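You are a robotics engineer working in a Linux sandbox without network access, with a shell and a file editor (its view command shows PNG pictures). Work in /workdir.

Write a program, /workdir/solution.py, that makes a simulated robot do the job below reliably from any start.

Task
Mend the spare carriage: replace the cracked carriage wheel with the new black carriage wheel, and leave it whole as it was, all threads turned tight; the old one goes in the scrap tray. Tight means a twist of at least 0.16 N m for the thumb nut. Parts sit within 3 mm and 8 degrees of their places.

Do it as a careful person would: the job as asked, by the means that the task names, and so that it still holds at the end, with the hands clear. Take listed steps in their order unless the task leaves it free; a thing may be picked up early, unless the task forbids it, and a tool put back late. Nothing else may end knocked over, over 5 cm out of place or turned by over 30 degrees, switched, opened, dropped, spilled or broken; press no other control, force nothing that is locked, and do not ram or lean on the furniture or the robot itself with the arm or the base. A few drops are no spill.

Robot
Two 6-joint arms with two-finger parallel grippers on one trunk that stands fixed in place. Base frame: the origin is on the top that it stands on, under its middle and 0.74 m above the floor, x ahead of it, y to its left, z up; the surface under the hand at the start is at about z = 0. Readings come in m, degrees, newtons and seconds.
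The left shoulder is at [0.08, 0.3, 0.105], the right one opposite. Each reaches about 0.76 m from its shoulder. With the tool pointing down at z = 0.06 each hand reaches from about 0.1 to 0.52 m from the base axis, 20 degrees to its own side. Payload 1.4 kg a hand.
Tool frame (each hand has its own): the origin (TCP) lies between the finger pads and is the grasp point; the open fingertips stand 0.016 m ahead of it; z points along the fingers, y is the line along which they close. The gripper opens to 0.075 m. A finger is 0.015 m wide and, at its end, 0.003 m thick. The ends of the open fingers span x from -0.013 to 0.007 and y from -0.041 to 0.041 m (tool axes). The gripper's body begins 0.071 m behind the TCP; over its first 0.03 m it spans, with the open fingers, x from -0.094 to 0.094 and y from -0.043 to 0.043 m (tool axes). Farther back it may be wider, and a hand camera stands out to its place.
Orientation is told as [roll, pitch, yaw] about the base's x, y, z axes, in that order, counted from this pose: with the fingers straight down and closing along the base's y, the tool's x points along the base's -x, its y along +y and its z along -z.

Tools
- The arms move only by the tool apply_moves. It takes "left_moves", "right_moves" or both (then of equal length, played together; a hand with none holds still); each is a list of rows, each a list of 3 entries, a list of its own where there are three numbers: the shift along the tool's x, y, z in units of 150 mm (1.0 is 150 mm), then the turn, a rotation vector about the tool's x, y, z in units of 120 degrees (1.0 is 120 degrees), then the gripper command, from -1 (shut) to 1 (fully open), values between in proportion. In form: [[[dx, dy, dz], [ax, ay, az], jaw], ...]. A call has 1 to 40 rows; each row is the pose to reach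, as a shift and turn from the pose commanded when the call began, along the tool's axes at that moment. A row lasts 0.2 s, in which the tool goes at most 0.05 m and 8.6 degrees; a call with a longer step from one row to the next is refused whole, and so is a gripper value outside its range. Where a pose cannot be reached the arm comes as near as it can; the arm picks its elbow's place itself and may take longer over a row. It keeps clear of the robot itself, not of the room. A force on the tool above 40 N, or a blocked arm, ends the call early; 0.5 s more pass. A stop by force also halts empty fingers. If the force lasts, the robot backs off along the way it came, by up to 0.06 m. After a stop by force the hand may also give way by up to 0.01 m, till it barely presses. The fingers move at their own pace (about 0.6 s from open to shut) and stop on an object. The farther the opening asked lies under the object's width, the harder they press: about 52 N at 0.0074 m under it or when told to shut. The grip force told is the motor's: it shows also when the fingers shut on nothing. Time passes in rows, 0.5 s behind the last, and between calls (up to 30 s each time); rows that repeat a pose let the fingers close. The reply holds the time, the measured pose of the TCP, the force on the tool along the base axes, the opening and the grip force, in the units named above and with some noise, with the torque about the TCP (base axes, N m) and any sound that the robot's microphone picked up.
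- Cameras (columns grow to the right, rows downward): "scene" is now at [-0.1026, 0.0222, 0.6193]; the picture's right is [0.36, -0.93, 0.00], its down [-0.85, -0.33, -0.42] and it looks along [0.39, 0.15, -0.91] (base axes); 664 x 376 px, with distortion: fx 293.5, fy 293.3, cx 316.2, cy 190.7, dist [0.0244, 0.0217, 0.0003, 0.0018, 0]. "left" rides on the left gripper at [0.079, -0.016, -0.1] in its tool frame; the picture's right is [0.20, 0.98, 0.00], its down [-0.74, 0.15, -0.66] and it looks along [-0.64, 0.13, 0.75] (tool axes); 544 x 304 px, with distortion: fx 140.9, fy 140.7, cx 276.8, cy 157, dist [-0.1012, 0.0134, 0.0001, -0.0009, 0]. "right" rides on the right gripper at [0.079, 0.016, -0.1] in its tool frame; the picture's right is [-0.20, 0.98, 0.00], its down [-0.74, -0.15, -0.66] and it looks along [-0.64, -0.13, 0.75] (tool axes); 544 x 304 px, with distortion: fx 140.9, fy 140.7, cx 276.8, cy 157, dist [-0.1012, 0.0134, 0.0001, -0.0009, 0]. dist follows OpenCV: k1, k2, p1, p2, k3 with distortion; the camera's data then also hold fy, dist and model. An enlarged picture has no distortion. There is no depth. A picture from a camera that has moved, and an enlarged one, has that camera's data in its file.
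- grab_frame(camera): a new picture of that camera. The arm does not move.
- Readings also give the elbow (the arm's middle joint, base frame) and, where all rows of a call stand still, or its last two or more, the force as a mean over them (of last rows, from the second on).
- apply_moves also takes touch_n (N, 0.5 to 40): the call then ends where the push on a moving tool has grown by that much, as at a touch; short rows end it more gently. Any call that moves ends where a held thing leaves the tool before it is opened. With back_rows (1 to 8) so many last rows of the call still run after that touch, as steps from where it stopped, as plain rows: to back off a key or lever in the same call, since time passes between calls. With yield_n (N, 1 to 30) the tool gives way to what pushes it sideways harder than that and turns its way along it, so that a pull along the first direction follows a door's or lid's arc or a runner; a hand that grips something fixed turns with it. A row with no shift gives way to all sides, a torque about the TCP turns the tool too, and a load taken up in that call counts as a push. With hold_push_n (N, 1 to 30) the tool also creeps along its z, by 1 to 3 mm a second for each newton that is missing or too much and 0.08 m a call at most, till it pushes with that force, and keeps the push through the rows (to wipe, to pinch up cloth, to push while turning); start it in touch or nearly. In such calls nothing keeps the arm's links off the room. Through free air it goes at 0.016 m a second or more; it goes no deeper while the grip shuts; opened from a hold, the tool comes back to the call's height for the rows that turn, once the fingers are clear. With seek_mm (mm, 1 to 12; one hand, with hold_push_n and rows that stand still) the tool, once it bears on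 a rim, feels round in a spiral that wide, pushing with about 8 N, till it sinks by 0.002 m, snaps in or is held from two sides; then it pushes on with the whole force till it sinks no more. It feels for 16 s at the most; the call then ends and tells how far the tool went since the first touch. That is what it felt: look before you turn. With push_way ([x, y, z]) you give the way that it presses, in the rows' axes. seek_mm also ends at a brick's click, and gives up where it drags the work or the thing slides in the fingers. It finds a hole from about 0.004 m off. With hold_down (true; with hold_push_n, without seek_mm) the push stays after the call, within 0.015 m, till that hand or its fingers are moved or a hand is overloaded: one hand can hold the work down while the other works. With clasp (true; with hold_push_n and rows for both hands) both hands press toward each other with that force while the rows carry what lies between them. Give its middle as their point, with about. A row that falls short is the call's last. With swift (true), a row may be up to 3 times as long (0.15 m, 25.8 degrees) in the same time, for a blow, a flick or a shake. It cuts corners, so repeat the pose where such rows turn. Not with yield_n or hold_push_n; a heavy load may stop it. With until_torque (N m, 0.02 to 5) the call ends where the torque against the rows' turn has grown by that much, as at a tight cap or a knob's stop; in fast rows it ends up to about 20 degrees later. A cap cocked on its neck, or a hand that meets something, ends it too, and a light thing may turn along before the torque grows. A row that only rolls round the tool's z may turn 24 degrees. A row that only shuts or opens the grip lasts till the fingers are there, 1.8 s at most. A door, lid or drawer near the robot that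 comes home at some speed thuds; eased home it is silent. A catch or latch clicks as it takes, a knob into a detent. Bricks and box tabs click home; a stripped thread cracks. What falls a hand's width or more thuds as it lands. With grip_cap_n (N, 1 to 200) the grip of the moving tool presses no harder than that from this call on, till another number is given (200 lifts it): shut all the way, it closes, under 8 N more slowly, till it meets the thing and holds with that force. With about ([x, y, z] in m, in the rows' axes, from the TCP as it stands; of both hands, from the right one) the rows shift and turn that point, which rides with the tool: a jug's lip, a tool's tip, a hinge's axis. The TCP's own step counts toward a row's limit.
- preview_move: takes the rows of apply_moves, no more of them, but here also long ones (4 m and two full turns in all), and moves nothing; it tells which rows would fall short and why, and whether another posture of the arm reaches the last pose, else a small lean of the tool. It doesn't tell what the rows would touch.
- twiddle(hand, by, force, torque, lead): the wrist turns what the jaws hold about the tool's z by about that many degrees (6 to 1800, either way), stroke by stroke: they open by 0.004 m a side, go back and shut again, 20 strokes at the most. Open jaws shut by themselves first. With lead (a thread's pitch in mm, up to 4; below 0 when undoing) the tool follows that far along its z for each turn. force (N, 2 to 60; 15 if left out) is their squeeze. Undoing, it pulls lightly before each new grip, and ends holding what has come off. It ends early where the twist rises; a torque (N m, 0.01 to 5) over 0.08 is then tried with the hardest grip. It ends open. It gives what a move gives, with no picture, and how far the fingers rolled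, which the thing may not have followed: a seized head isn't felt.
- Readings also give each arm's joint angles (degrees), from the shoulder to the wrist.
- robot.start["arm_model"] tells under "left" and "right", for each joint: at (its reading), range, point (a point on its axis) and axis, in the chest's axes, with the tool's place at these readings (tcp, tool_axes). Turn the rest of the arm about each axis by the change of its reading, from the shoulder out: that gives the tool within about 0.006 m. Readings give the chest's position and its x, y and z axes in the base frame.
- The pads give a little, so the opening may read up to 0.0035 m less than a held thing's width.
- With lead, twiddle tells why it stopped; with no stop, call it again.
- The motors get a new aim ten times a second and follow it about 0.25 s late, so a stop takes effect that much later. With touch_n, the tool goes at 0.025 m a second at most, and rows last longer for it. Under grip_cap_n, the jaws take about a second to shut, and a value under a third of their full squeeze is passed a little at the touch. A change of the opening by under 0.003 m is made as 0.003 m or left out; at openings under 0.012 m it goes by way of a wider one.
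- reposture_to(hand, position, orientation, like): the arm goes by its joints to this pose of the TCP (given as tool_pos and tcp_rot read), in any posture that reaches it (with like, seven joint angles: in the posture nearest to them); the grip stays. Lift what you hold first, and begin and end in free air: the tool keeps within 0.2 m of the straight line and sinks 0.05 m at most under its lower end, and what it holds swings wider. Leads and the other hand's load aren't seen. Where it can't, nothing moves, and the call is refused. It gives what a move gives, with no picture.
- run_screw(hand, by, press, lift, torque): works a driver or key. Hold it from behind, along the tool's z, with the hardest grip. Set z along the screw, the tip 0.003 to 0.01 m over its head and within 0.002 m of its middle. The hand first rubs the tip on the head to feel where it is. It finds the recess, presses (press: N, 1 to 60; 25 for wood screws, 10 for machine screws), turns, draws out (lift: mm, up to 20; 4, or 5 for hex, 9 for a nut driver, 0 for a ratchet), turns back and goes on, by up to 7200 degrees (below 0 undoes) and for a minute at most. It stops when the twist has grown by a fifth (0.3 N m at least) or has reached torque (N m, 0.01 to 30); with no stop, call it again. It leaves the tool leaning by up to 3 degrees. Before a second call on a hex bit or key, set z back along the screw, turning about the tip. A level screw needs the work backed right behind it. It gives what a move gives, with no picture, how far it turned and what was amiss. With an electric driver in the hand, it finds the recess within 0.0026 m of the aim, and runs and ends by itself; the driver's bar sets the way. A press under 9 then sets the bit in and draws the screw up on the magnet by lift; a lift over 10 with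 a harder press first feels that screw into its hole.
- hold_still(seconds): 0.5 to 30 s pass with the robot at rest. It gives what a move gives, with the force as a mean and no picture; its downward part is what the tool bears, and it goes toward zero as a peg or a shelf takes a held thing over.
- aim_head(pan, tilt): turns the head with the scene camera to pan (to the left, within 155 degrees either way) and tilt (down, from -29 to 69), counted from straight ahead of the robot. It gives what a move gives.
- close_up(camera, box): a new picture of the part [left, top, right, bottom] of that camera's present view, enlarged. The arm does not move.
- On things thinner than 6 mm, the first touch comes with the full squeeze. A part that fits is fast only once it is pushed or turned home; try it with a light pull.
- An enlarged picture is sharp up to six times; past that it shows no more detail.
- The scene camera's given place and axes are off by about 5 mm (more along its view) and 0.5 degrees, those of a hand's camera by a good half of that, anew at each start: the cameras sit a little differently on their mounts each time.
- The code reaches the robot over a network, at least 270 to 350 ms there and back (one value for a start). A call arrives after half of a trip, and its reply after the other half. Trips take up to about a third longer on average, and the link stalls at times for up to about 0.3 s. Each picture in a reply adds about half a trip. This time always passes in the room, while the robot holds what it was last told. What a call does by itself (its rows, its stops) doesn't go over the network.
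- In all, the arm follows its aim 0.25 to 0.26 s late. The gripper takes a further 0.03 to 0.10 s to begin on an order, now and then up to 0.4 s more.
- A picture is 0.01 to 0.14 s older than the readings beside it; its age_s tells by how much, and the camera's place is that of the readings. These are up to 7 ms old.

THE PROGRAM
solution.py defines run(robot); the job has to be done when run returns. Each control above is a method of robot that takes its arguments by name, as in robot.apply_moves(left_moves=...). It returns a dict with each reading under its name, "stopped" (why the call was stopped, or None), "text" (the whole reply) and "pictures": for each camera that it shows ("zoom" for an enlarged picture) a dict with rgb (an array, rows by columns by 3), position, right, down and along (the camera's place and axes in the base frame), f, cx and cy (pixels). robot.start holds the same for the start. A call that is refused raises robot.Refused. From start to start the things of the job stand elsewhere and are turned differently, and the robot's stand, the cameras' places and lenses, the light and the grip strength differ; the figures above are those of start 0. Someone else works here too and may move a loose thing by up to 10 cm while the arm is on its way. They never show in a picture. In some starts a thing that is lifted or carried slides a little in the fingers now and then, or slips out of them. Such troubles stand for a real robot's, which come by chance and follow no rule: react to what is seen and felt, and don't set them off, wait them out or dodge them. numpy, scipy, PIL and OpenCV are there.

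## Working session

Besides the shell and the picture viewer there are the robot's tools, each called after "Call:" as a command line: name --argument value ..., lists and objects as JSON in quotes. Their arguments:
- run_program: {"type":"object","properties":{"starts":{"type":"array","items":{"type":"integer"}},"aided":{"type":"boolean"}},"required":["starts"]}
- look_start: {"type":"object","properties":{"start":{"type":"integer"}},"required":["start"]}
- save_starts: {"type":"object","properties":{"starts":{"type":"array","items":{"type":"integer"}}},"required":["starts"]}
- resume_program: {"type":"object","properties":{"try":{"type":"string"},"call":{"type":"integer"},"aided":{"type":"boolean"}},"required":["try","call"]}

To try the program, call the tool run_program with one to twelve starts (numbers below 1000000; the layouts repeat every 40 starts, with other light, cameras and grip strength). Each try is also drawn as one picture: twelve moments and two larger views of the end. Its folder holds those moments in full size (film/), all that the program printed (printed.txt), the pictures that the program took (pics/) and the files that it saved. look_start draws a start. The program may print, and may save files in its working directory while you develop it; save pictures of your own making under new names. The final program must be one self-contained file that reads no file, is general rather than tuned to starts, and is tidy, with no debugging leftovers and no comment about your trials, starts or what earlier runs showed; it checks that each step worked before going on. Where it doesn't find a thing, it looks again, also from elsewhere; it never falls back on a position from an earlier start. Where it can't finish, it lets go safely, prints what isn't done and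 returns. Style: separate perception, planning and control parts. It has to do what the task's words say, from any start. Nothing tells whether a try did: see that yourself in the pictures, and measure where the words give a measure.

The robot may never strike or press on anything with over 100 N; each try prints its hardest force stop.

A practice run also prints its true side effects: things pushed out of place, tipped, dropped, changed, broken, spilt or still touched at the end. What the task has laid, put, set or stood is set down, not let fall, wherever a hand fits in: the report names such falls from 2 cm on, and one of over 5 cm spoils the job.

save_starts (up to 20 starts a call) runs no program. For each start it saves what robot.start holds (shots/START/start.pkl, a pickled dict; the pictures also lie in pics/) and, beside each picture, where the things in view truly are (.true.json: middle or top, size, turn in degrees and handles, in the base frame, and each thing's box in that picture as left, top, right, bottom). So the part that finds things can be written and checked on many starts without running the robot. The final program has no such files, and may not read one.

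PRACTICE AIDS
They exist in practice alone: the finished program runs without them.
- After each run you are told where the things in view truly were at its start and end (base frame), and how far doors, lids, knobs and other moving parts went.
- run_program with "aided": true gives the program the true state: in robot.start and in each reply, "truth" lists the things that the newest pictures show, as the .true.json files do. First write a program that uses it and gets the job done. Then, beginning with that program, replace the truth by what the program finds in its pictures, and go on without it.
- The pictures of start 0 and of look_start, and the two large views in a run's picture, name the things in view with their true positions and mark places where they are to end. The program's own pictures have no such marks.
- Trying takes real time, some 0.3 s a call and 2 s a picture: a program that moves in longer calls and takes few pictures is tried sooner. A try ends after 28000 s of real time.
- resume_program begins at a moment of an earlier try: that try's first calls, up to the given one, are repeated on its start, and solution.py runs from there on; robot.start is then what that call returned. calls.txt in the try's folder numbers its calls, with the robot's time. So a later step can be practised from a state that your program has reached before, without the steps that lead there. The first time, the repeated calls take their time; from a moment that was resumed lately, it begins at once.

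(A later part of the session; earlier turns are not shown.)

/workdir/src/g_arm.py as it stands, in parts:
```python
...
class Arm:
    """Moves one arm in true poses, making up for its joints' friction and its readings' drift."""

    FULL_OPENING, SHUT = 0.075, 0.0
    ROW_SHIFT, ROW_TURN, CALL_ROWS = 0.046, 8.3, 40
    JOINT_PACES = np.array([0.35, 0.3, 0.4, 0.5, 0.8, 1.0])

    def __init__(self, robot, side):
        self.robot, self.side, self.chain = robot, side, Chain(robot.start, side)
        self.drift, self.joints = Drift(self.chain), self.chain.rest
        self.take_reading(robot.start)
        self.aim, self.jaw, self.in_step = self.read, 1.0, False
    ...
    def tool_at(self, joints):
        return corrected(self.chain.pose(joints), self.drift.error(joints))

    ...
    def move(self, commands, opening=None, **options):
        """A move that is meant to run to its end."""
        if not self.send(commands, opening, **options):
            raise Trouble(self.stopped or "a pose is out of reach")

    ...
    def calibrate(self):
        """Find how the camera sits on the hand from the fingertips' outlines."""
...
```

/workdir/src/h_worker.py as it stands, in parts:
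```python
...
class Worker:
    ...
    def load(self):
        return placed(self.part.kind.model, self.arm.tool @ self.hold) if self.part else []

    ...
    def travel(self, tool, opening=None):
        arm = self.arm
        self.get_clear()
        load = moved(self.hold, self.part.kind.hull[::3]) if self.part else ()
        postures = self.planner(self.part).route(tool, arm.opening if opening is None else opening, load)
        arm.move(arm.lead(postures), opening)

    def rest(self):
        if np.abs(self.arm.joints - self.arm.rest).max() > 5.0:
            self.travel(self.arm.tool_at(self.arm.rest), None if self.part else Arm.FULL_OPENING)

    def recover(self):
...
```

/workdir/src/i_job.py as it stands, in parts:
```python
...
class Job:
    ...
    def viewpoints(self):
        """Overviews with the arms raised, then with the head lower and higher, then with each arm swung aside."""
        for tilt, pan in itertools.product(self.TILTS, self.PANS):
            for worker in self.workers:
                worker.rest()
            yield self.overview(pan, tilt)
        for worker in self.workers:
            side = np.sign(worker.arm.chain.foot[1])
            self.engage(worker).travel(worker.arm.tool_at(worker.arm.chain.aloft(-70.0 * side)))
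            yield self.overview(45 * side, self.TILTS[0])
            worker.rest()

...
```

```bash
cd /workdir; cp -r src /tmp/src_023; python3 - <<'E'
import json,pickle,collections
import numpy as np
tall=collections.defaultdict(list)
for s in range(40):
    st=pickle.load(open(f'shots/{s}/start.pkl','rb'))
    for c in ('scene','left','right'):
        for t in json.load(open(f'shots/{s}/pics/000_{c}.true.json'))['things']:
            if 'centre' in t and 'foot_top_z' in t:
                d=min(np.linalg.norm(np.array(st[a+'_tool_pos'][:2])-t['centre'][:2]) for a in ('left','right'))
                tall[t['name']].append((t['foot_top_z'][1],d))
for k,v in tall.items(): print(k,len(v),'top',max(x[0] for x in v),'nearest %.3f'%min(x[1] for x in v))
print(min(pickle.load(open(f'shots/{s}/start.pkl','rb'))[a+'_tool_pos'][2] for s in range(40) for a in ('left','right')))
E
python3 - <<'E'
import sys; sys.path.append('/workdir/dev'); from sub import sub
sub('src/g_arm.py','FULL_OPENING, SHUT = 0.075, 0.0','FULL_OPENING, SLIM_OPENING, SHUT = 0.075, 0.015, 0.0')
sub('src/h_worker.py','''    def rest(self):
        if np.abs(self.arm.joints - self.arm.rest).max() > 5.0:
            self.travel(self.arm.tool_at(self.arm.rest), None if self.part else Arm.FULL_OPENING)
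''','''    def rest(self, opening=Arm.FULL_OPENING):
        if np.abs(self.arm.joints - self.arm.rest).max() > 5.0:
            self.travel(self.arm.tool_at(self.arm.rest), None if self.part else opening)

    def set_out(self):
        """Leave the start posture with the fingers drawn in, as things may stand close beside them."""
        self.arm.calibrate()
        self.rest(Arm.SLIM_OPENING)
        self.arm.move([], Arm.FULL_OPENING)
''')
sub('src/i_job.py','''        for worker in self.workers:
            worker.arm.calibrate()
        for count''','''        for worker in self.workers:
            worker.set_out()
        for count''')
E
dev/build.sh dev/trace.py; diff -r /tmp/src_023 src
```

```text
wheel spacer 417 top 0.044 nearest 0.072
black carriage wheel 360 top 0.032 nearest 0.031
top plate 120 top 0.072 nearest 0.036
thumb nut 360 top 0.067 nearest 0.009
cracked carriage wheel 120 top 0.032 nearest 0.009
scrap tray 108 top 0.03 nearest 0.039
carriage plate 108 top 0.065 nearest 0.037
work gloves 30 top 0.026 nearest 0.202
leaflet 69 top 0.265 nearest 0.214
duct tape 90 top 0.048 nearest 0.102
0.1066
diff -r /tmp/src_023/g_arm.py src/g_arm.py
61c61
<     FULL_OPENING, SHUT = 0.075, 0.0
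---
>     FULL_OPENING, SLIM_OPENING, SHUT = 0.075, 0.015, 0.0
diff -r /tmp/src_023/h_worker.py src/h_worker.py
48c48
<     def rest(self):
---
>     def rest(self, opening=Arm.FULL_OPENING):
50c50,56
<             self.travel(self.arm.tool_at(self.arm.rest), None if self.part else Arm.FULL_OPENING)
---
>             self.travel(self.arm.tool_at(self.arm.rest), None if self.part else opening)
> 
>     def set_out(self):
>         """Leave the start posture with the fingers drawn in, as things may stand close beside them."""
>         self.arm.calibrate()
>         self.rest(Arm.SLIM_OPENING)
>         self.arm.move([], Arm.FULL_OPENING)
diff -r /tmp/src_023/i_job.py src/i_job.py
77c77
<             worker.arm.calibrate()
---
>             worker.set_out()
```

Call:
run_program --starts '[308,319,294,286,281,282,293,298,299,300,301,302]'

```text
start 308: the program ran to its end; ended at 1391 s after 606 calls; force stops 0; side effects: none; picture: runs/024_start308/film.png
truly, at the start (base frame, m): black carriage wheel middle [0.174, 0.288, 0.006], turned -167.0 degrees; wheel spacer middle [0.444, 0.238, 0.014], turned -135.0 degrees; wheel spacer middle [0.444, 0.238, 0.038], turned -135.0 degrees; black carriage wheel middle [0.444, 0.238, 0.026], turned -135.0 degrees; wheel spacer middle [0.371, 0.164, 0.014], turned -135.0 degrees; wheel spacer middle [0.371, 0.164, 0.038], turned -135.0 degrees; black carriage wheel middle [0.371, 0.164, 0.026], turned -135.0 degrees; top plate middle [0.38, 0.228, 0.058], turned -135.0 degrees; thumb nut middle [0.354, 0.255, 0.06], turned -135.0 degrees; thumb nut middle [0.444, 0.238, 0.06], turned -135.0 degrees; thumb nut middle [0.371, 0.164, 0.06], turned -135.0 degrees; cracked carriage wheel middle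 [0.354, 0.255, 0.026], turned -135.0 degrees; scrap tray top [0.563, 0.335, 0.004], turned -134.0 degrees; carriage plate middle [0.382, 0.226, 0.032], turned -135.0 degrees; scrap tray middle [0.563, 0.335, 0.015], turned -134.0 degrees; duct tape middle [0.233, -0.361, 0.024], turned -115.0 degrees
truly, at the end (base frame, m): wheel spacer middle [0.354, 0.255, 0.014], turned -134.0 degrees; black carriage wheel middle [0.354, 0.255, 0.026], turned 173.0 degrees; black carriage wheel middle [0.444, 0.237, 0.026], turned -136.0 degrees; black carriage wheel middle [0.369, 0.164, 0.026], turned -136.0 degrees; top plate middle [0.38, 0.228, 0.058], turned -136.0 degrees; thumb nut middle [0.354, 0.255, 0.06], turned -68.0 degrees; thumb nut middle [0.444, 0.237, 0.06], turned -31.0 degrees; thumb nut middle [0.37, 0.164, 0.06], turned -115.0 degrees; cracked carriage wheel middle [0.561, 0.333, 0.01], turned -120.0 degrees; scrap tray top [0.563, 0.335, 0.004], turned -134.0 degrees; carriage plate middle [0.382, 0.226, 0.032], turned -136.0 degrees; duct tape middle [0.233, -0.361, 0.024], turned -115.0 degrees; leaflet middle [0.532, 0.041, 0.133], turned -130.0 degrees; scrap tray middle [0.563, 0.335, 0.015], turned -134.0 degrees
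The carriage is mended.

start 319: the program ran to its end; ended at 1334 s after 604 calls; force stops 0; side effects: none; picture: runs/024_start319/film.png
truly, at the start (base frame, m): black carriage wheel middle [0.245, -0.023, 0.006], turned 124.0 degrees; black carriage wheel middle [0.409, 0.202, 0.026], turned -135.0 degrees; black carriage wheel middle [0.335, 0.129, 0.026], turned -135.0 degrees; top plate middle [0.345, 0.192, 0.058], turned -135.0 degrees; thumb nut middle [0.318, 0.219, 0.06], turned -135.0 degrees; thumb nut middle [0.409, 0.202, 0.06], turned -135.0 degrees; thumb nut middle [0.335, 0.129, 0.06], turned -135.0 degrees; cracked carriage wheel middle [0.318, 0.219, 0.026], turned -135.0 degrees; carriage plate middle [0.346, 0.191, 0.032], turned -135.0 degrees; scrap tray middle [0.507, 0.397, 0.015], turned -151.0 degrees; duct tape middle [0.198, -0.396, 0.024], turned -115.0 degrees; leaflet middle [0.566, 0.021, 0.133], turned -139.0 degrees
truly, at the end (base frame, m): black carriage wheel middle [0.318, 0.219, 0.026], turned -165.0 degrees; black carriage wheel middle [0.408, 0.201, 0.026], turned -136.0 degrees; black carriage wheel middle [0.334, 0.129, 0.026], turned -135.0 degrees; top plate middle [0.344, 0.192, 0.058], turned -136.0 degrees; thumb nut middle [0.318, 0.22, 0.06], turned 138.0 degrees; thumb nut middle [0.409, 0.201, 0.06], turned -71.0 degrees; thumb nut middle [0.334, 0.129, 0.06], turned 20.0 degrees; cracked carriage wheel middle [0.484, 0.387, 0.01], turned -106.0 degrees; scrap tray top [0.507, 0.397, 0.004], turned -151.0 degrees; carriage plate middle [0.346, 0.191, 0.032], turned -136.0 degrees; duct tape middle [0.198, -0.396, 0.024], turned -115.0 degrees; scrap tray middle [0.507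, 0.397, 0.015], turned -151.0 degrees
Trouble: the top plate is not where it was
The carriage is mended.

start 294: the program ran to its end; ended at 1347 s after 607 calls; force stops 0; side effects: none; picture: runs/024_start294/film.png
truly, at the start (base frame, m): black carriage wheel middle [0.284, 0.334, 0.006], turned -57.0 degrees; wheel spacer middle [0.479, 0.202, 0.014], turned -135.0 degrees; black carriage wheel middle [0.479, 0.202, 0.026], turned -135.0 degrees; wheel spacer middle [0.406, 0.129, 0.014], turned -135.0 degrees; wheel spacer middle [0.406, 0.129, 0.038], turned -135.0 degrees; black carriage wheel middle [0.406, 0.129, 0.026], turned -135.0 degrees; top plate middle [0.416, 0.192, 0.058], turned -135.0 degrees; thumb nut middle [0.389, 0.219, 0.06], turned -135.0 degrees; thumb nut middle [0.479, 0.202, 0.06], turned -135.0 degrees; thumb nut middle [0.406, 0.129, 0.06], turned -135.0 degrees; cracked carriage wheel middle [0.389, 0.219, 0.026], turned -135.0 degrees; scrap tray top [0.683, 0.405, 0.004], turned -154.0 degrees; carriage plate middle [0.417, 0.191, 0.032], turned -135.0 degrees; duct tape middle [0.269, -0.396, 0.024], turned -115.0 degrees; leaflet middle [0.544, 0.005, 0.133], turned -138.0 degrees; scrap tray middle [0.683, 0.405, 0.015], turned -154.0 degrees
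truly, at the end (base frame, m): wheel spacer middle [0.39, 0.218, 0.038], turned -130.0 degrees; black carriage wheel middle [0.39, 0.218, 0.026], turned -80.0 degrees; black carriage wheel middle [0.48, 0.201, 0.026], turned -136.0 degrees; wheel spacer middle [0.406, 0.128, 0.014], turned -135.0 degrees; wheel spacer middle [0.406, 0.128, 0.038], turned -135.0 degrees; black carriage wheel middle [0.406, 0.128, 0.026], turned -135.0 degrees; top plate middle [0.416, 0.191, 0.058], turned -135.0 degrees; thumb nut middle [0.389, 0.219, 0.06], turned -127.0 degrees; thumb nut middle [0.48, 0.201, 0.06], turned 22.0 degrees; thumb nut middle [0.406, 0.128, 0.06], turned -48.0 degrees; cracked carriage wheel middle [0.688, 0.408, 0.01], turned -112.0 degrees; scrap tray top [0.683, 0.405, 0.004], turned -154.0 degrees; duct tape middle [0.269, -0.396, 0.024], turned -115.0 degrees; carriage plate middle [0.417, 0.19, 0.032], turned -135.0 degrees; leaflet middle [0.544, 0.005, 0.133], turned -138.0 degrees
The carriage is mended.

start 286: the program ran to its end; ended at 1339 s after 598 calls; force stops 0; side effects: none; picture: runs/024_start286/film.png
truly, at the start (base frame, m): black carriage wheel middle [0.443, 0.036, 0.006], turned -170.0 degrees; wheel spacer middle [0.363, -0.016, 0.014], turned -45.0 degrees; wheel spacer middle [0.363, -0.016, 0.038], turned -45.0 degrees; black carriage wheel middle [0.363, -0.016, 0.026], turned -45.0 degrees; wheel spacer middle [0.437, -0.089, 0.014], turned -45.0 degrees; wheel spacer middle [0.437, -0.089, 0.038], turned -45.0 degrees; black carriage wheel middle [0.437, -0.089, 0.026], turned -45.0 degrees; top plate middle [0.373, -0.079, 0.058], turned -45.0 degrees; thumb nut middle [0.346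, -0.106, 0.06], turned -45.0 degrees; thumb nut middle [0.363, -0.016, 0.06], turned -45.0 degrees; thumb nut middle [0.437, -0.089, 0.06], turned -45.0 degrees; cracked carriage wheel middle [0.346, -0.106, 0.026], turned -45.0 degrees; scrap tray top [0.181, 0.068, 0.004], turned -12.0 degrees; carriage plate middle [0.375, -0.078, 0.032], turned -45.0 degrees; work gloves middle [0.231, 0.482, 0.013], turned -35.0 degrees; leaflet middle [0.633, 0.084, 0.133], turned -51.0 degrees
truly, at the end (base frame, m): black carriage wheel middle [0.346, -0.106, 0.026], turned 61.0 degrees; wheel spacer middle [0.364, -0.016, 0.014], turned -46.0 degrees; wheel spacer middle [0.364, -0.016, 0.038], turned -46.0 degrees; black carriage wheel middle [0.364, -0.016, 0.026], turned -46.0 degrees; wheel spacer middle [0.437, -0.09, 0.014], turned -46.0 degrees; wheel spacer middle [0.437, -0.09, 0.038], turned -46.0 degrees; black carriage wheel middle [0.437, -0.09, 0.026], turned -46.0 degrees; top plate middle [0.373, -0.08, 0.058], turned -46.0 degrees; thumb nut middle [0.346, -0.106, 0.06], turned -99.0 degrees; thumb nut middle [0.364, -0.015, 0.06], turned -11.0 degrees; thumb nut middle [0.437, -0.09, 0.06], turned -129.0 degrees; cracked carriage wheel middle [0.183, 0.071, 0.01], turned -9.0 degrees; scrap tray top [0.181, 0.068, 0.004], turned -12.0 degrees; work gloves middle [0.231, 0.482, 0.013], turned -35.0 degrees; carriage plate middle [0.375, -0.078, 0.032], turned -46.0 degrees; scrap tray middle [0.181, 0.068, 0.015], turned -12.0 degrees
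The carriage is mended.

start 281: the program ran to its end; ended at 1368 s after 594 calls; force stops 0; side effects: none; picture: runs/024_start281/film.png
truly, at the start (base frame, m): black carriage wheel middle [0.351, -0.29, 0.006], turned 120.0 degrees; black carriage wheel middle [0.346, -0.068, 0.026], turned -90.0 degrees; black carriage wheel middle [0.346, -0.172, 0.026], turned -90.0 degrees; top plate middle [0.308, -0.12, 0.058], turned -90.0 degrees; thumb nut middle [0.27, -0.12, 0.06], turned -90.0 degrees; thumb nut middle [0.346, -0.068, 0.06], turned -90.0 degrees; thumb nut middle [0.346, -0.172, 0.06], turned -90.0 degrees; cracked carriage wheel middle [0.27, -0.12, 0.026], turned -90.0 degrees; scrap tray top [0.355, 0.201, 0.004], turned -104.0 degrees; scrap tray middle [0.355, 0.201, 0.015], turned -104.0 degrees; carriage plate middle [0.31, -0.12, 0.032], turned -90.0 degrees; work gloves middle [0.604, 0.378, 0.013], turned -80.0 degrees; leaflet middle [0.567, -0.039, 0.133], turned -96.0 degrees; duct tape middle [0.62, -0.64, 0.024], turned -70.0 degrees
truly, at the end (base frame, m): wheel spacer middle [0.27, -0.119, 0.014], turned -88.0 degrees; wheel spacer middle [0.27, -0.119, 0.038], turned -82.0 degrees; black carriage wheel middle [0.27, -0.119, 0.026], turned 173.0 degrees; wheel spacer middle [0.347, -0.069, 0.014], turned -91.0 degrees; black carriage wheel middle [0.347, -0.069, 0.026], turned -91.0 degrees; black carriage wheel middle [0.345, -0.173, 0.026], turned -90.0 degrees; top plate middle [0.308, -0.121, 0.058], turned -91.0 degrees; thumb nut middle [0.27, -0.12, 0.06], turned -116.0 degrees; thumb nut middle [0.347, -0.069, 0.06], turned -99.0 degrees; thumb nut middle [0.345, -0.173, 0.06], turned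 43.0 degrees; cracked carriage wheel middle [0.353, 0.203, 0.01], turned -42.0 degrees; scrap tray top [0.355, 0.201, 0.004], turned -104.0 degrees; carriage plate middle [0.31, -0.12, 0.032], turned -91.0 degrees; scrap tray middle [0.355, 0.201, 0.015], turned -104.0 degrees; leaflet middle [0.567, -0.039, 0.133], turned -96.0 degrees
The carriage is mended.

start 282: the program ran to its end; ended at 1342 s after 608 calls; force stops 0; side effects: none; picture: runs/024_start282/film.png
truly, at the start (base frame, m): wheel spacer middle [0.346, -0.106, 0.014], turned -45.0 degrees; wheel spacer middle [0.346, -0.106, 0.038], turned -45.0 degrees; black carriage wheel middle [0.281, -0.272, 0.006], turned -120.0 degrees; wheel spacer middle [0.363, -0.016, 0.014], turned -45.0 degrees; wheel spacer middle [0.363, -0.016, 0.038], turned -45.0 degrees; black carriage wheel middle [0.363, -0.016, 0.026], turned -45.0 degrees; wheel spacer middle [0.437, -0.089, 0.014], turned -45.0 degrees; wheel spacer middle [0.437, -0.089, 0.038], turned -45.0 degrees; black carriage wheel middle [0.437, -0.089, 0.026], turned -45.0 degrees; top plate middle [0.373, -0.079, 0.058], turned -45.0 degrees; thumb nut middle [0.346, -0.106, 0.06], turned -45.0 degrees; thumb nut middle [0.363, -0.016, 0.06], turned -45.0 degrees; thumb nut middle [0.437, -0.089, 0.06], turned -45.0 degrees; cracked carriage wheel middle [0.346, -0.106, 0.026], turned -45.0 degrees; scrap tray top [0.214, 0.078, 0.004], turned -58.0 degrees; work gloves middle [0.231, 0.482, 0.013], turned -35.0 degrees
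truly, at the end (base frame, m): wheel spacer middle [0.346, -0.106, 0.014], turned -46.0 degrees; wheel spacer middle [0.346, -0.106, 0.038], turned -32.0 degrees; black carriage wheel middle [0.346, -0.105, 0.026], turned -95.0 degrees; wheel spacer middle [0.364, -0.016, 0.014], turned -46.0 degrees; wheel spacer middle [0.364, -0.016, 0.038], turned -46.0 degrees; black carriage wheel middle [0.364, -0.016, 0.026], turned -46.0 degrees; wheel spacer middle [0.436, -0.09, 0.014], turned -46.0 degrees; black carriage wheel middle [0.436, -0.09, 0.026], turned -46.0 degrees; top plate middle [0.373, -0.08, 0.058], turned -46.0 degrees; thumb nut middle [0.346, -0.106, 0.06], turned -48.0 degrees; thumb nut middle [0.364, -0.015, 0.06], turned -44.0 degrees; thumb nut middle [0.437, -0.09, 0.06], turned -69.0 degrees; cracked carriage wheel middle [0.216, 0.079, 0.01], turned -41.0 degrees; scrap tray top [0.214, 0.078, 0.004], turned -58.0 degrees; work gloves middle [0.231, 0.482, 0.013], turned -35.0 degrees; carriage plate middle [0.375, -0.078, 0.032], turned -46.0 degrees
The carriage is mended.

start 293: the program ran to its end; ended at 1376 s after 593 calls; force stops 0; side effects: none; picture: runs/024_start293/film.png
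truly, at the start (base frame, m): black carriage wheel middle [0.106, 0.079, 0.006], turned -65.0 degrees; wheel spacer middle [0.444, 0.238, 0.014], turned -135.0 degrees; wheel spacer middle [0.444, 0.238, 0.038], turned -135.0 degrees; black carriage wheel middle [0.444, 0.238, 0.026], turned -135.0 degrees; wheel spacer middle [0.371, 0.164, 0.014], turned -135.0 degrees; wheel spacer middle [0.371, 0.164, 0.038], turned -135.0 degrees; black carriage wheel middle [0.371, 0.164, 0.026], turned -135.0 degrees; top plate middle [0.38, 0.228, 0.058], turned -135.0 degrees; thumb nut middle [0.354, 0.255, 0.06], turned -135.0 degrees; thumb nut middle [0.444, 0.238, 0.06], turned -135.0 degrees; thumb nut middle [0.371, 0.164, 0.06], turned -135.0 degrees; cracked carriage wheel middle [0.354, 0.255, 0.026], turned -135.0 degrees; scrap tray top [0.58, 0.455, 0.004], turned -141.0 degrees; carriage plate middle [0.382, 0.226, 0.032], turned -135.0 degrees; duct tape middle [0.233, -0.361, 0.024], turned -115.0 degrees; scrap tray middle [0.58, 0.455, 0.015], turned -141.0 degrees
truly, at the end (base frame, m): wheel spacer middle [0.354, 0.255, 0.014], turned -136.0 degrees; black carriage wheel middle [0.354, 0.255, 0.026], turned 5.0 degrees; black carriage wheel middle [0.444, 0.236, 0.026], turned -136.0 degrees; black carriage wheel middle [0.369, 0.164, 0.026], turned -136.0 degrees; top plate middle [0.38, 0.228, 0.058], turned -136.0 degrees; thumb nut middle [0.354, 0.255, 0.06], turned -121.0 degrees; thumb nut middle [0.444, 0.237, 0.06], turned -107.0 degrees; thumb nut middle [0.369, 0.164, 0.06], turned -47.0 degrees; cracked carriage wheel middle [0.561, 0.437, 0.01], turned -81.0 degrees; scrap tray top [0.58, 0.456, 0.004], turned -141.0 degrees;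 duct tape middle [0.233, -0.361, 0.024], turned -115.0 degrees; carriage plate middle [0.382, 0.226, 0.032], turned -136.0 degrees
The carriage is mended.

start 298: the program ran to its end; ended at 1377 s after 618 calls; force stops 0; side effects: none; picture: runs/024_start298/film.png
truly, at the start (base frame, m): black carriage wheel middle [0.371, -0.25, 0.006], turned 24.0 degrees; wheel spacer middle [0.363, -0.016, 0.014], turned -45.0 degrees; wheel spacer middle [0.363, -0.016, 0.038], turned -45.0 degrees; black carriage wheel middle [0.363, -0.016, 0.026], turned -45.0 degrees; wheel spacer middle [0.437, -0.089, 0.014], turned -45.0 degrees; wheel spacer middle [0.437, -0.089, 0.038], turned -45.0 degrees; black carriage wheel middle [0.437, -0.089, 0.026], turned -45.0 degrees; top plate middle [0.373, -0.079, 0.058], turned -45.0 degrees; thumb nut middle [0.346, -0.106, 0.06], turned -45.0 degrees; thumb nut middle [0.363, -0.016, 0.06], turned -45.0 degrees; thumb nut middle [0.437, -0.089, 0.06], turned -45.0 degrees; cracked carriage wheel middle [0.346, -0.106, 0.026], turned -45.0 degrees; scrap tray top [0.279, 0.15, 0.004], turned -22.0 degrees; scrap tray middle [0.279, 0.15, 0.015], turned -22.0 degrees; carriage plate middle [0.375, -0.078, 0.032], turned -45.0 degrees; work gloves middle [0.231, 0.482, 0.013], turned -35.0 degrees
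truly, at the end (base frame, m): black carriage wheel middle [0.345, -0.106, 0.026], turned 49.0 degrees; wheel spacer middle [0.363, -0.016, 0.014], turned -46.0 degrees; wheel spacer middle [0.363, -0.016, 0.038], turned -46.0 degrees; black carriage wheel middle [0.363, -0.016, 0.026], turned -46.0 degrees; wheel spacer middle [0.436, -0.09, 0.014], turned -46.0 degrees; wheel spacer middle [0.436, -0.09, 0.038], turned -46.0 degrees; black carriage wheel middle [0.436, -0.09, 0.026], turned -46.0 degrees; top plate middle [0.372, -0.079, 0.058], turned -46.0 degrees; thumb nut middle [0.346, -0.106, 0.06], turned -33.0 degrees; thumb nut middle [0.363, -0.015, 0.06], turned -25.0 degrees; thumb nut middle [0.436, -0.089, 0.06], turned -127.0 degrees; cracked carriage wheel middle [0.274, 0.138, 0.01], turned -13.0 degrees; scrap tray top [0.279, 0.15, 0.004], turned -22.0 degrees; scrap tray middle [0.279, 0.15, 0.015], turned -22.0 degrees; work gloves middle [0.231, 0.482, 0.013], turned -35.0 degrees; carriage plate middle [0.374, -0.078, 0.032], turned -45.0 degrees
The carriage is mended.

start 299: the program ran to its end; ended at 1488 s after 652 calls; force stops 0; side effects: none; picture: runs/024_start299/film.png
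truly, at the start (base frame, m): black carriage wheel middle [0.295, 0.155, 0.006], turned 172.0 degrees; wheel spacer middle [0.55, 0.202, 0.014], turned -135.0 degrees; black carriage wheel middle [0.55, 0.202, 0.026], turned -135.0 degrees; wheel spacer middle [0.477, 0.129, 0.014], turned -135.0 degrees; wheel spacer middle [0.477, 0.129, 0.038], turned -135.0 degrees; black carriage wheel middle [0.477, 0.129, 0.026], turned -135.0 degrees; top plate middle [0.486, 0.192, 0.058], turned -135.0 degrees; thumb nut middle [0.46, 0.219, 0.06], turned -135.0 degrees; thumb nut middle [0.55, 0.202, 0.06], turned -135.0 degrees; thumb nut middle [0.477, 0.129, 0.06], turned -135.0 degrees; cracked carriage wheel middle [0.46, 0.219, 0.026], turned -135.0 degrees; duct tape middle [0.339, -0.396, 0.024], turned -115.0 degrees; carriage plate middle [0.488, 0.191, 0.032], turned -135.0 degrees; scrap tray middle [0.656, 0.459, 0.015], turned -111.0 degrees; leaflet middle [0.652, -0.015, 0.133], turned -130.0 degrees
truly, at the end (base frame, m): wheel spacer middle [0.46, 0.22, 0.014], turned -137.0 degrees; wheel spacer middle [0.46, 0.22, 0.038], turned -126.0 degrees; black carriage wheel middle [0.461, 0.22, 0.026], turned -168.0 degrees; black carriage wheel middle [0.55, 0.201, 0.026], turned -136.0 degrees; black carriage wheel middle [0.476, 0.129, 0.026], turned -136.0 degrees; top plate middle [0.486, 0.192, 0.058], turned -136.0 degrees; thumb nut middle [0.46, 0.22, 0.06], turned 145.0 degrees; thumb nut middle [0.55, 0.201, 0.06], turned -80.0 degrees; thumb nut middle [0.476, 0.129, 0.06], turned -31.0 degrees; cracked carriage wheel middle [0.65, 0.466, 0.01], turned -138.0 degrees; scrap tray top [0.656, 0.459, 0.004], turned -111.0 degrees; duct tape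 middle [0.339, -0.396, 0.024], turned -115.0 degrees; carriage plate middle [0.488, 0.191, 0.032], turned -136.0 degrees
The carriage is mended.

start 300: the program ran to its end; ended at 1361 s after 606 calls; force stops 0; side effects: none; picture: runs/024_start300/film.png
truly, at the start (base frame, m): black carriage wheel middle [0.352, 0.115, 0.006], turned -139.0 degrees; wheel spacer middle [0.479, 0.273, 0.014], turned -135.0 degrees; black carriage wheel middle [0.479, 0.273, 0.026], turned -135.0 degrees; wheel spacer middle [0.406, 0.199, 0.014], turned -135.0 degrees; black carriage wheel middle [0.406, 0.199, 0.026], turned -135.0 degrees; top plate middle [0.416, 0.263, 0.058], turned -135.0 degrees; thumb nut middle [0.389, 0.29, 0.06], turned -135.0 degrees; thumb nut middle [0.479, 0.273, 0.06], turned -135.0 degrees; thumb nut middle [0.406, 0.199, 0.06], turned -135.0 degrees; cracked carriage wheel middle [0.389, 0.29, 0.026], turned -135.0 degrees; scrap tray top [0.569, 0.488, 0.004], turned -140.0 degrees; carriage plate middle [0.417, 0.262, 0.032], turned -135.0 degrees; duct tape middle [0.269, -0.325, 0.024], turned -115.0 degrees; leaflet middle [0.578, 0.095, 0.133], turned -130.0 degrees; scrap tray middle [0.569, 0.488, 0.015], turned -140.0 degrees
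truly, at the end (base frame, m): wheel spacer middle [0.389, 0.291, 0.014], turned -135.0 degrees; wheel spacer middle [0.389, 0.291, 0.038], turned -134.0 degrees; black carriage wheel middle [0.389, 0.291, 0.026], turned -109.0 degrees; wheel spacer middle [0.479, 0.273, 0.014], turned -136.0 degrees; black carriage wheel middle [0.479, 0.273, 0.026], turned -136.0 degrees; wheel spacer middle [0.405, 0.201, 0.014], turned -136.0 degrees; wheel spacer middle [0.405, 0.201, 0.038], turned -136.0 degrees; black carriage wheel middle [0.405, 0.201, 0.026], turned -136.0 degrees; top plate middle [0.415, 0.264, 0.058], turned -136.0 degrees; thumb nut middle [0.389, 0.291, 0.06], turned -160.0 degrees; thumb nut middle [0.48, 0.273, 0.06], turned -101.0 degrees; thumb nut middle [0.406, 0.2, 0.06], turned -36.0 degrees; cracked carriage wheel middle [0.552, 0.472, 0.01], turned -83.0 degrees; scrap tray top [0.569, 0.488, 0.004], turned -140.0 degrees; duct tape middle [0.269, -0.325, 0.024], turned -115.0 degrees; carriage plate middle [0.417, 0.262, 0.032], turned -135.0 degrees
The carriage is mended.

start 301: the program ran to its end; ended at 1263 s after 580 calls; force stops 0; side effects: none; picture: runs/024_start301/film.png
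truly, at the start (base frame, m): wheel spacer middle [0.32, -0.07, 0.014], turned -90.0 degrees; wheel spacer middle [0.32, -0.07, 0.038], turned -90.0 degrees; black carriage wheel middle [0.342, -0.367, 0.006], turned 137.0 degrees; wheel spacer middle [0.396, -0.018, 0.014], turned -90.0 degrees; wheel spacer middle [0.396, -0.018, 0.038], turned -90.0 degrees; black carriage wheel middle [0.396, -0.018, 0.026], turned -90.0 degrees; black carriage wheel middle [0.396, -0.122, 0.026], turned -90.0 degrees; top plate middle [0.358, -0.07, 0.058], turned -90.0 degrees; thumb nut middle [0.32, -0.07, 0.06], turned -90.0 degrees; thumb nut middle [0.396, -0.018, 0.06], turned -90.0 degrees; thumb nut middle [0.396, -0.122, 0.06], turned -90.0 degrees; cracked carriage wheel middle [0.32, -0.07, 0.026], turned -90.0 degrees; scrap tray top [0.439, 0.199, 0.004], turned -108.0 degrees; scrap tray middle [0.439, 0.199, 0.015], turned -108.0 degrees; leaflet middle [0.622, -0.159, 0.133], turned -77.0 degrees; carriage plate middle [0.36, -0.07, 0.032], turned -90.0 degrees
truly, at the end (base frame, m): wheel spacer middle [0.32, -0.069, 0.014], turned -91.0 degrees; black carriage wheel middle [0.32, -0.07, 0.026], turned -171.0 degrees; wheel spacer middle [0.397, -0.019, 0.014], turned -91.0 degrees; wheel spacer middle [0.397, -0.019, 0.038], turned -91.0 degrees; black carriage wheel middle [0.397, -0.019, 0.026], turned -91.0 degrees; black carriage wheel middle [0.395, -0.123, 0.026], turned -91.0 degrees; top plate middle [0.358, -0.071, 0.058], turned -91.0 degrees; thumb nut middle [0.32, -0.07, 0.06], turned -119.0 degrees; thumb nut middle [0.397, -0.019, 0.06], turned -53.0 degrees; thumb nut middle [0.395, -0.123, 0.06], turned -25.0 degrees; cracked carriage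 wheel middle [0.433, 0.2, 0.01], turned -51.0 degrees; scrap tray top [0.439, 0.199, 0.004], turned -108.0 degrees; scrap tray middle [0.439, 0.199, 0.015], turned -108.0 degrees; carriage plate middle [0.36, -0.07, 0.032], turned -91.0 degrees; leaflet middle [0.622, -0.159, 0.133], turned -77.0 degrees
The carriage is mended.

start 302: the program ran to its end; ended at 1601 s after 707 calls; force stops 0; side effects: none; picture: runs/024_start302/film.png
truly, at the start (base frame, m): wheel spacer middle [0.32, -0.07, 0.014], turned -90.0 degrees; wheel spacer middle [0.32, -0.07, 0.038], turned -90.0 degrees; black carriage wheel middle [0.235, -0.066, 0.006], turned 179.0 degrees; wheel spacer middle [0.396, -0.018, 0.014], turned -90.0 degrees; wheel spacer middle [0.396, -0.018, 0.038], turned -90.0 degrees; black carriage wheel middle [0.396, -0.018, 0.026], turned -90.0 degrees; black carriage wheel middle [0.396, -0.122, 0.026], turned -90.0 degrees; top plate middle [0.358, -0.07, 0.058], turned -90.0 degrees; thumb nut middle [0.32, -0.07, 0.06], turned -90.0 degrees; thumb nut middle [0.396, -0.018, 0.06], turned -90.0 degrees; thumb nut middle [0.396, -0.122, 0.06], turned -90.0 degrees; cracked carriage wheel middle [0.32, -0.07, 0.026], turned -90.0 degrees; scrap tray top [0.335, 0.198, 0.004], turned -70.0 degrees; scrap tray middle [0.335, 0.198, 0.015], turned -70.0 degrees; leaflet middle [0.569, -0.165, 0.133], turned -93.0 degrees; carriage plate middle [0.36, -0.07, 0.032], turned -90.0 degrees
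truly, at the end (base frame, m): wheel spacer middle [0.32, -0.069, 0.014], turned -93.0 degrees; black carriage wheel middle [0.32, -0.069, 0.026], turned 170.0 degrees; wheel spacer middle [0.397, -0.019, 0.014], turned -91.0 degrees; wheel spacer middle [0.397, -0.019, 0.038], turned -91.0 degrees; black carriage wheel middle [0.397, -0.019, 0.026], turned -91.0 degrees; wheel spacer middle [0.395, -0.123, 0.038], turned -91.0 degrees; black carriage wheel middle [0.395, -0.123, 0.026], turned -91.0 degrees; top plate middle [0.357, -0.07, 0.058], turned -91.0 degrees; thumb nut middle [0.32, -0.069, 0.06], turned 92.0 degrees; thumb nut middle [0.397, -0.019, 0.06], turned -14.0 degrees; thumb nut middle [0.395, -0.123, 0.06], turned 45.0 degrees; cracked carriage wheel middle [0.336, 0.207, 0.01], turned -56.0 degrees; scrap tray top [0.337, 0.201, 0.004], turned -70.0 degrees; scrap tray middle [0.337, 0.201, 0.015], turned -70.0 degrees; leaflet middle [0.569, -0.165, 0.133], turned -93.0 degrees; carriage plate middle [0.36, -0.07, 0.032], turned -91.0 degrees
Trouble: stopped in row 17 (right hand): the held thing left the tool; the commanded pose is now the measured one
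Trouble: the thumb nut is not where it was
Trouble: the thumb nut is not where it was
Trouble: the thumb nut is not where it was
Trouble: the thumb nut is not where it was
Trouble: something is in the way of the thumb nut
Trouble: the thumb nut is not where it was
The carriage is mended.
```

```bash
cd /workdir; for d in runs/024_*; do echo $d $(grep -c TROUBLE $d/log.txt) $(grep -c '!! TEXT' $d/log.txt) $(grep 'tightened True' $d/log.txt | sed 's/.* T \([-0-9.]*\) .*/\1/' | tr '\n' ' '); done; grep -n '!!' runs/024_start302/log.txt runs/024_start319/log.txt runs/024_start299/log.txt; cat dev/show.sh
```

```text
runs/024_start281 0 0 0.68 0.46 0.53
runs/024_start282 0 0 0.65 0.53 0.59
runs/024_start286 0 0 0.46 0.43 0.58
runs/024_start293 0 0 0.56 0.42 0.55
runs/024_start294 0 0 0.54 0.49 0.44
runs/024_start298 0 1 0.57 0.41 0.53
runs/024_start299 0 0 0.7 0.52 0.78
runs/024_start300 0 0 0.67 0.54 0.39
runs/024_start301 0 0 0.57 0.41 0.5
runs/024_start302 7 1 0.54 0.6 0.72
runs/024_start308 0 0 0.62 0.66 0.59
runs/024_start319 1 0 0.51 0.53 0.44
runs/024_start302/log.txt:74:  73  158.4        !! STOP apply_moves stopped in row 17 (right hand): the held thing left the tool; the commanded pose is now the measured one
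runs/024_start302/log.txt:75:  73  158.4  !! TROUBLE stopped in row 17 (right hand): the held thing left the tool; the commanded pose is now the measured one
runs/024_start302/log.txt:97:  88  192.5  !! TROUBLE the thumb nut is not where it was
runs/024_start302/log.txt:122: 104  218.5      !! TEXT right hand out of reach, approached as far as the arm can: row 4 (row 4: joint 4 at its end (1 is at the shoulder); short by 0.007 m and 1.0 degrees)
runs/024_start302/log.txt:149: 125  266.8  !! TROUBLE the thumb nut is not where it was
runs/024_start302/log.txt:170: 135  289.0  !! TROUBLE the thumb nut is not where it was
runs/024_start302/log.txt:191: 145  312.8  !! TROUBLE the thumb nut is not where it was
runs/024_start302/log.txt:251: 199  455.9  !! TROUBLE something is in the way of the thumb nut
runs/024_start302/log.txt:370: 300  678.5  !! TROUBLE the thumb nut is not where it was
runs/024_start302/log.txt:662: 546 1210.7      !! STOP apply_moves stopped in row 4 (right hand): the torque grew by the amount asked; the commanded pose is now the measured one
runs/024_start302/log.txt:746: 628 1409.9      !! STOP apply_moves stopped in row 4 (right hand): the torque grew by the amount asked; the commanded pose is now the measured one
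runs/024_start302/log.txt:822: 696 1581.7      !! STOP apply_moves stopped in row 26 (right hand): the torque grew by the amount asked; the commanded pose is now the measured one
runs/024_start319/log.txt:376: 337  710.7  !! TROUBLE the top plate is not where it was
runs/024_start319/log.txt:508: 445  944.6      !! STOP apply_moves stopped in row 33 (left hand): the torque grew by the amount asked; the commanded pose is now the measured one
runs/024_start319/log.txt:582: 513 1116.1      !! STOP apply_moves stopped in row 23 (left hand): the torque grew by the amount asked; the commanded pose is now the measured one
runs/024_start319/log.txt:660: 586 1302.5      !! STOP apply_moves stopped in row 25 (left hand): the torque grew by the amount asked; the commanded pose is now the measured one
runs/024_start299/log.txt:504: 455 1010.5      !! STOP apply_moves stopped in row 24 (left hand): the torque grew by the amount asked; the commanded pose is now the measured one
runs/024_start299/log.txt:613: 558 1258.6      !! STOP apply_moves stopped in row 4 (left hand): the torque grew by the amount asked; the commanded pose is now the measured one
runs/024_start299/log.txt:698: 641 1467.5      !! STOP apply_moves stopped in row 26 (left hand): the torque grew by the amount asked; the commanded pose is now the measured one
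#!/bin/bash
# usage: show.sh rundir [from_call [to_call]] : condensed log
awk -v a=${2:-0} -v b=${3:-99999} '$1>=a && $1<=b' $1/log.txt | grep -v "fit carriage 0.[89]\|settled\|> rest\|> travel\|> rise\|> close_in\|fit [a-z]* 0.[789]\|fit [a-z]* 1.00" | awk '!(/turned True/ && / T -?0\.[01]/)' | sed 's/  */ /g' | cut -c1-150
```

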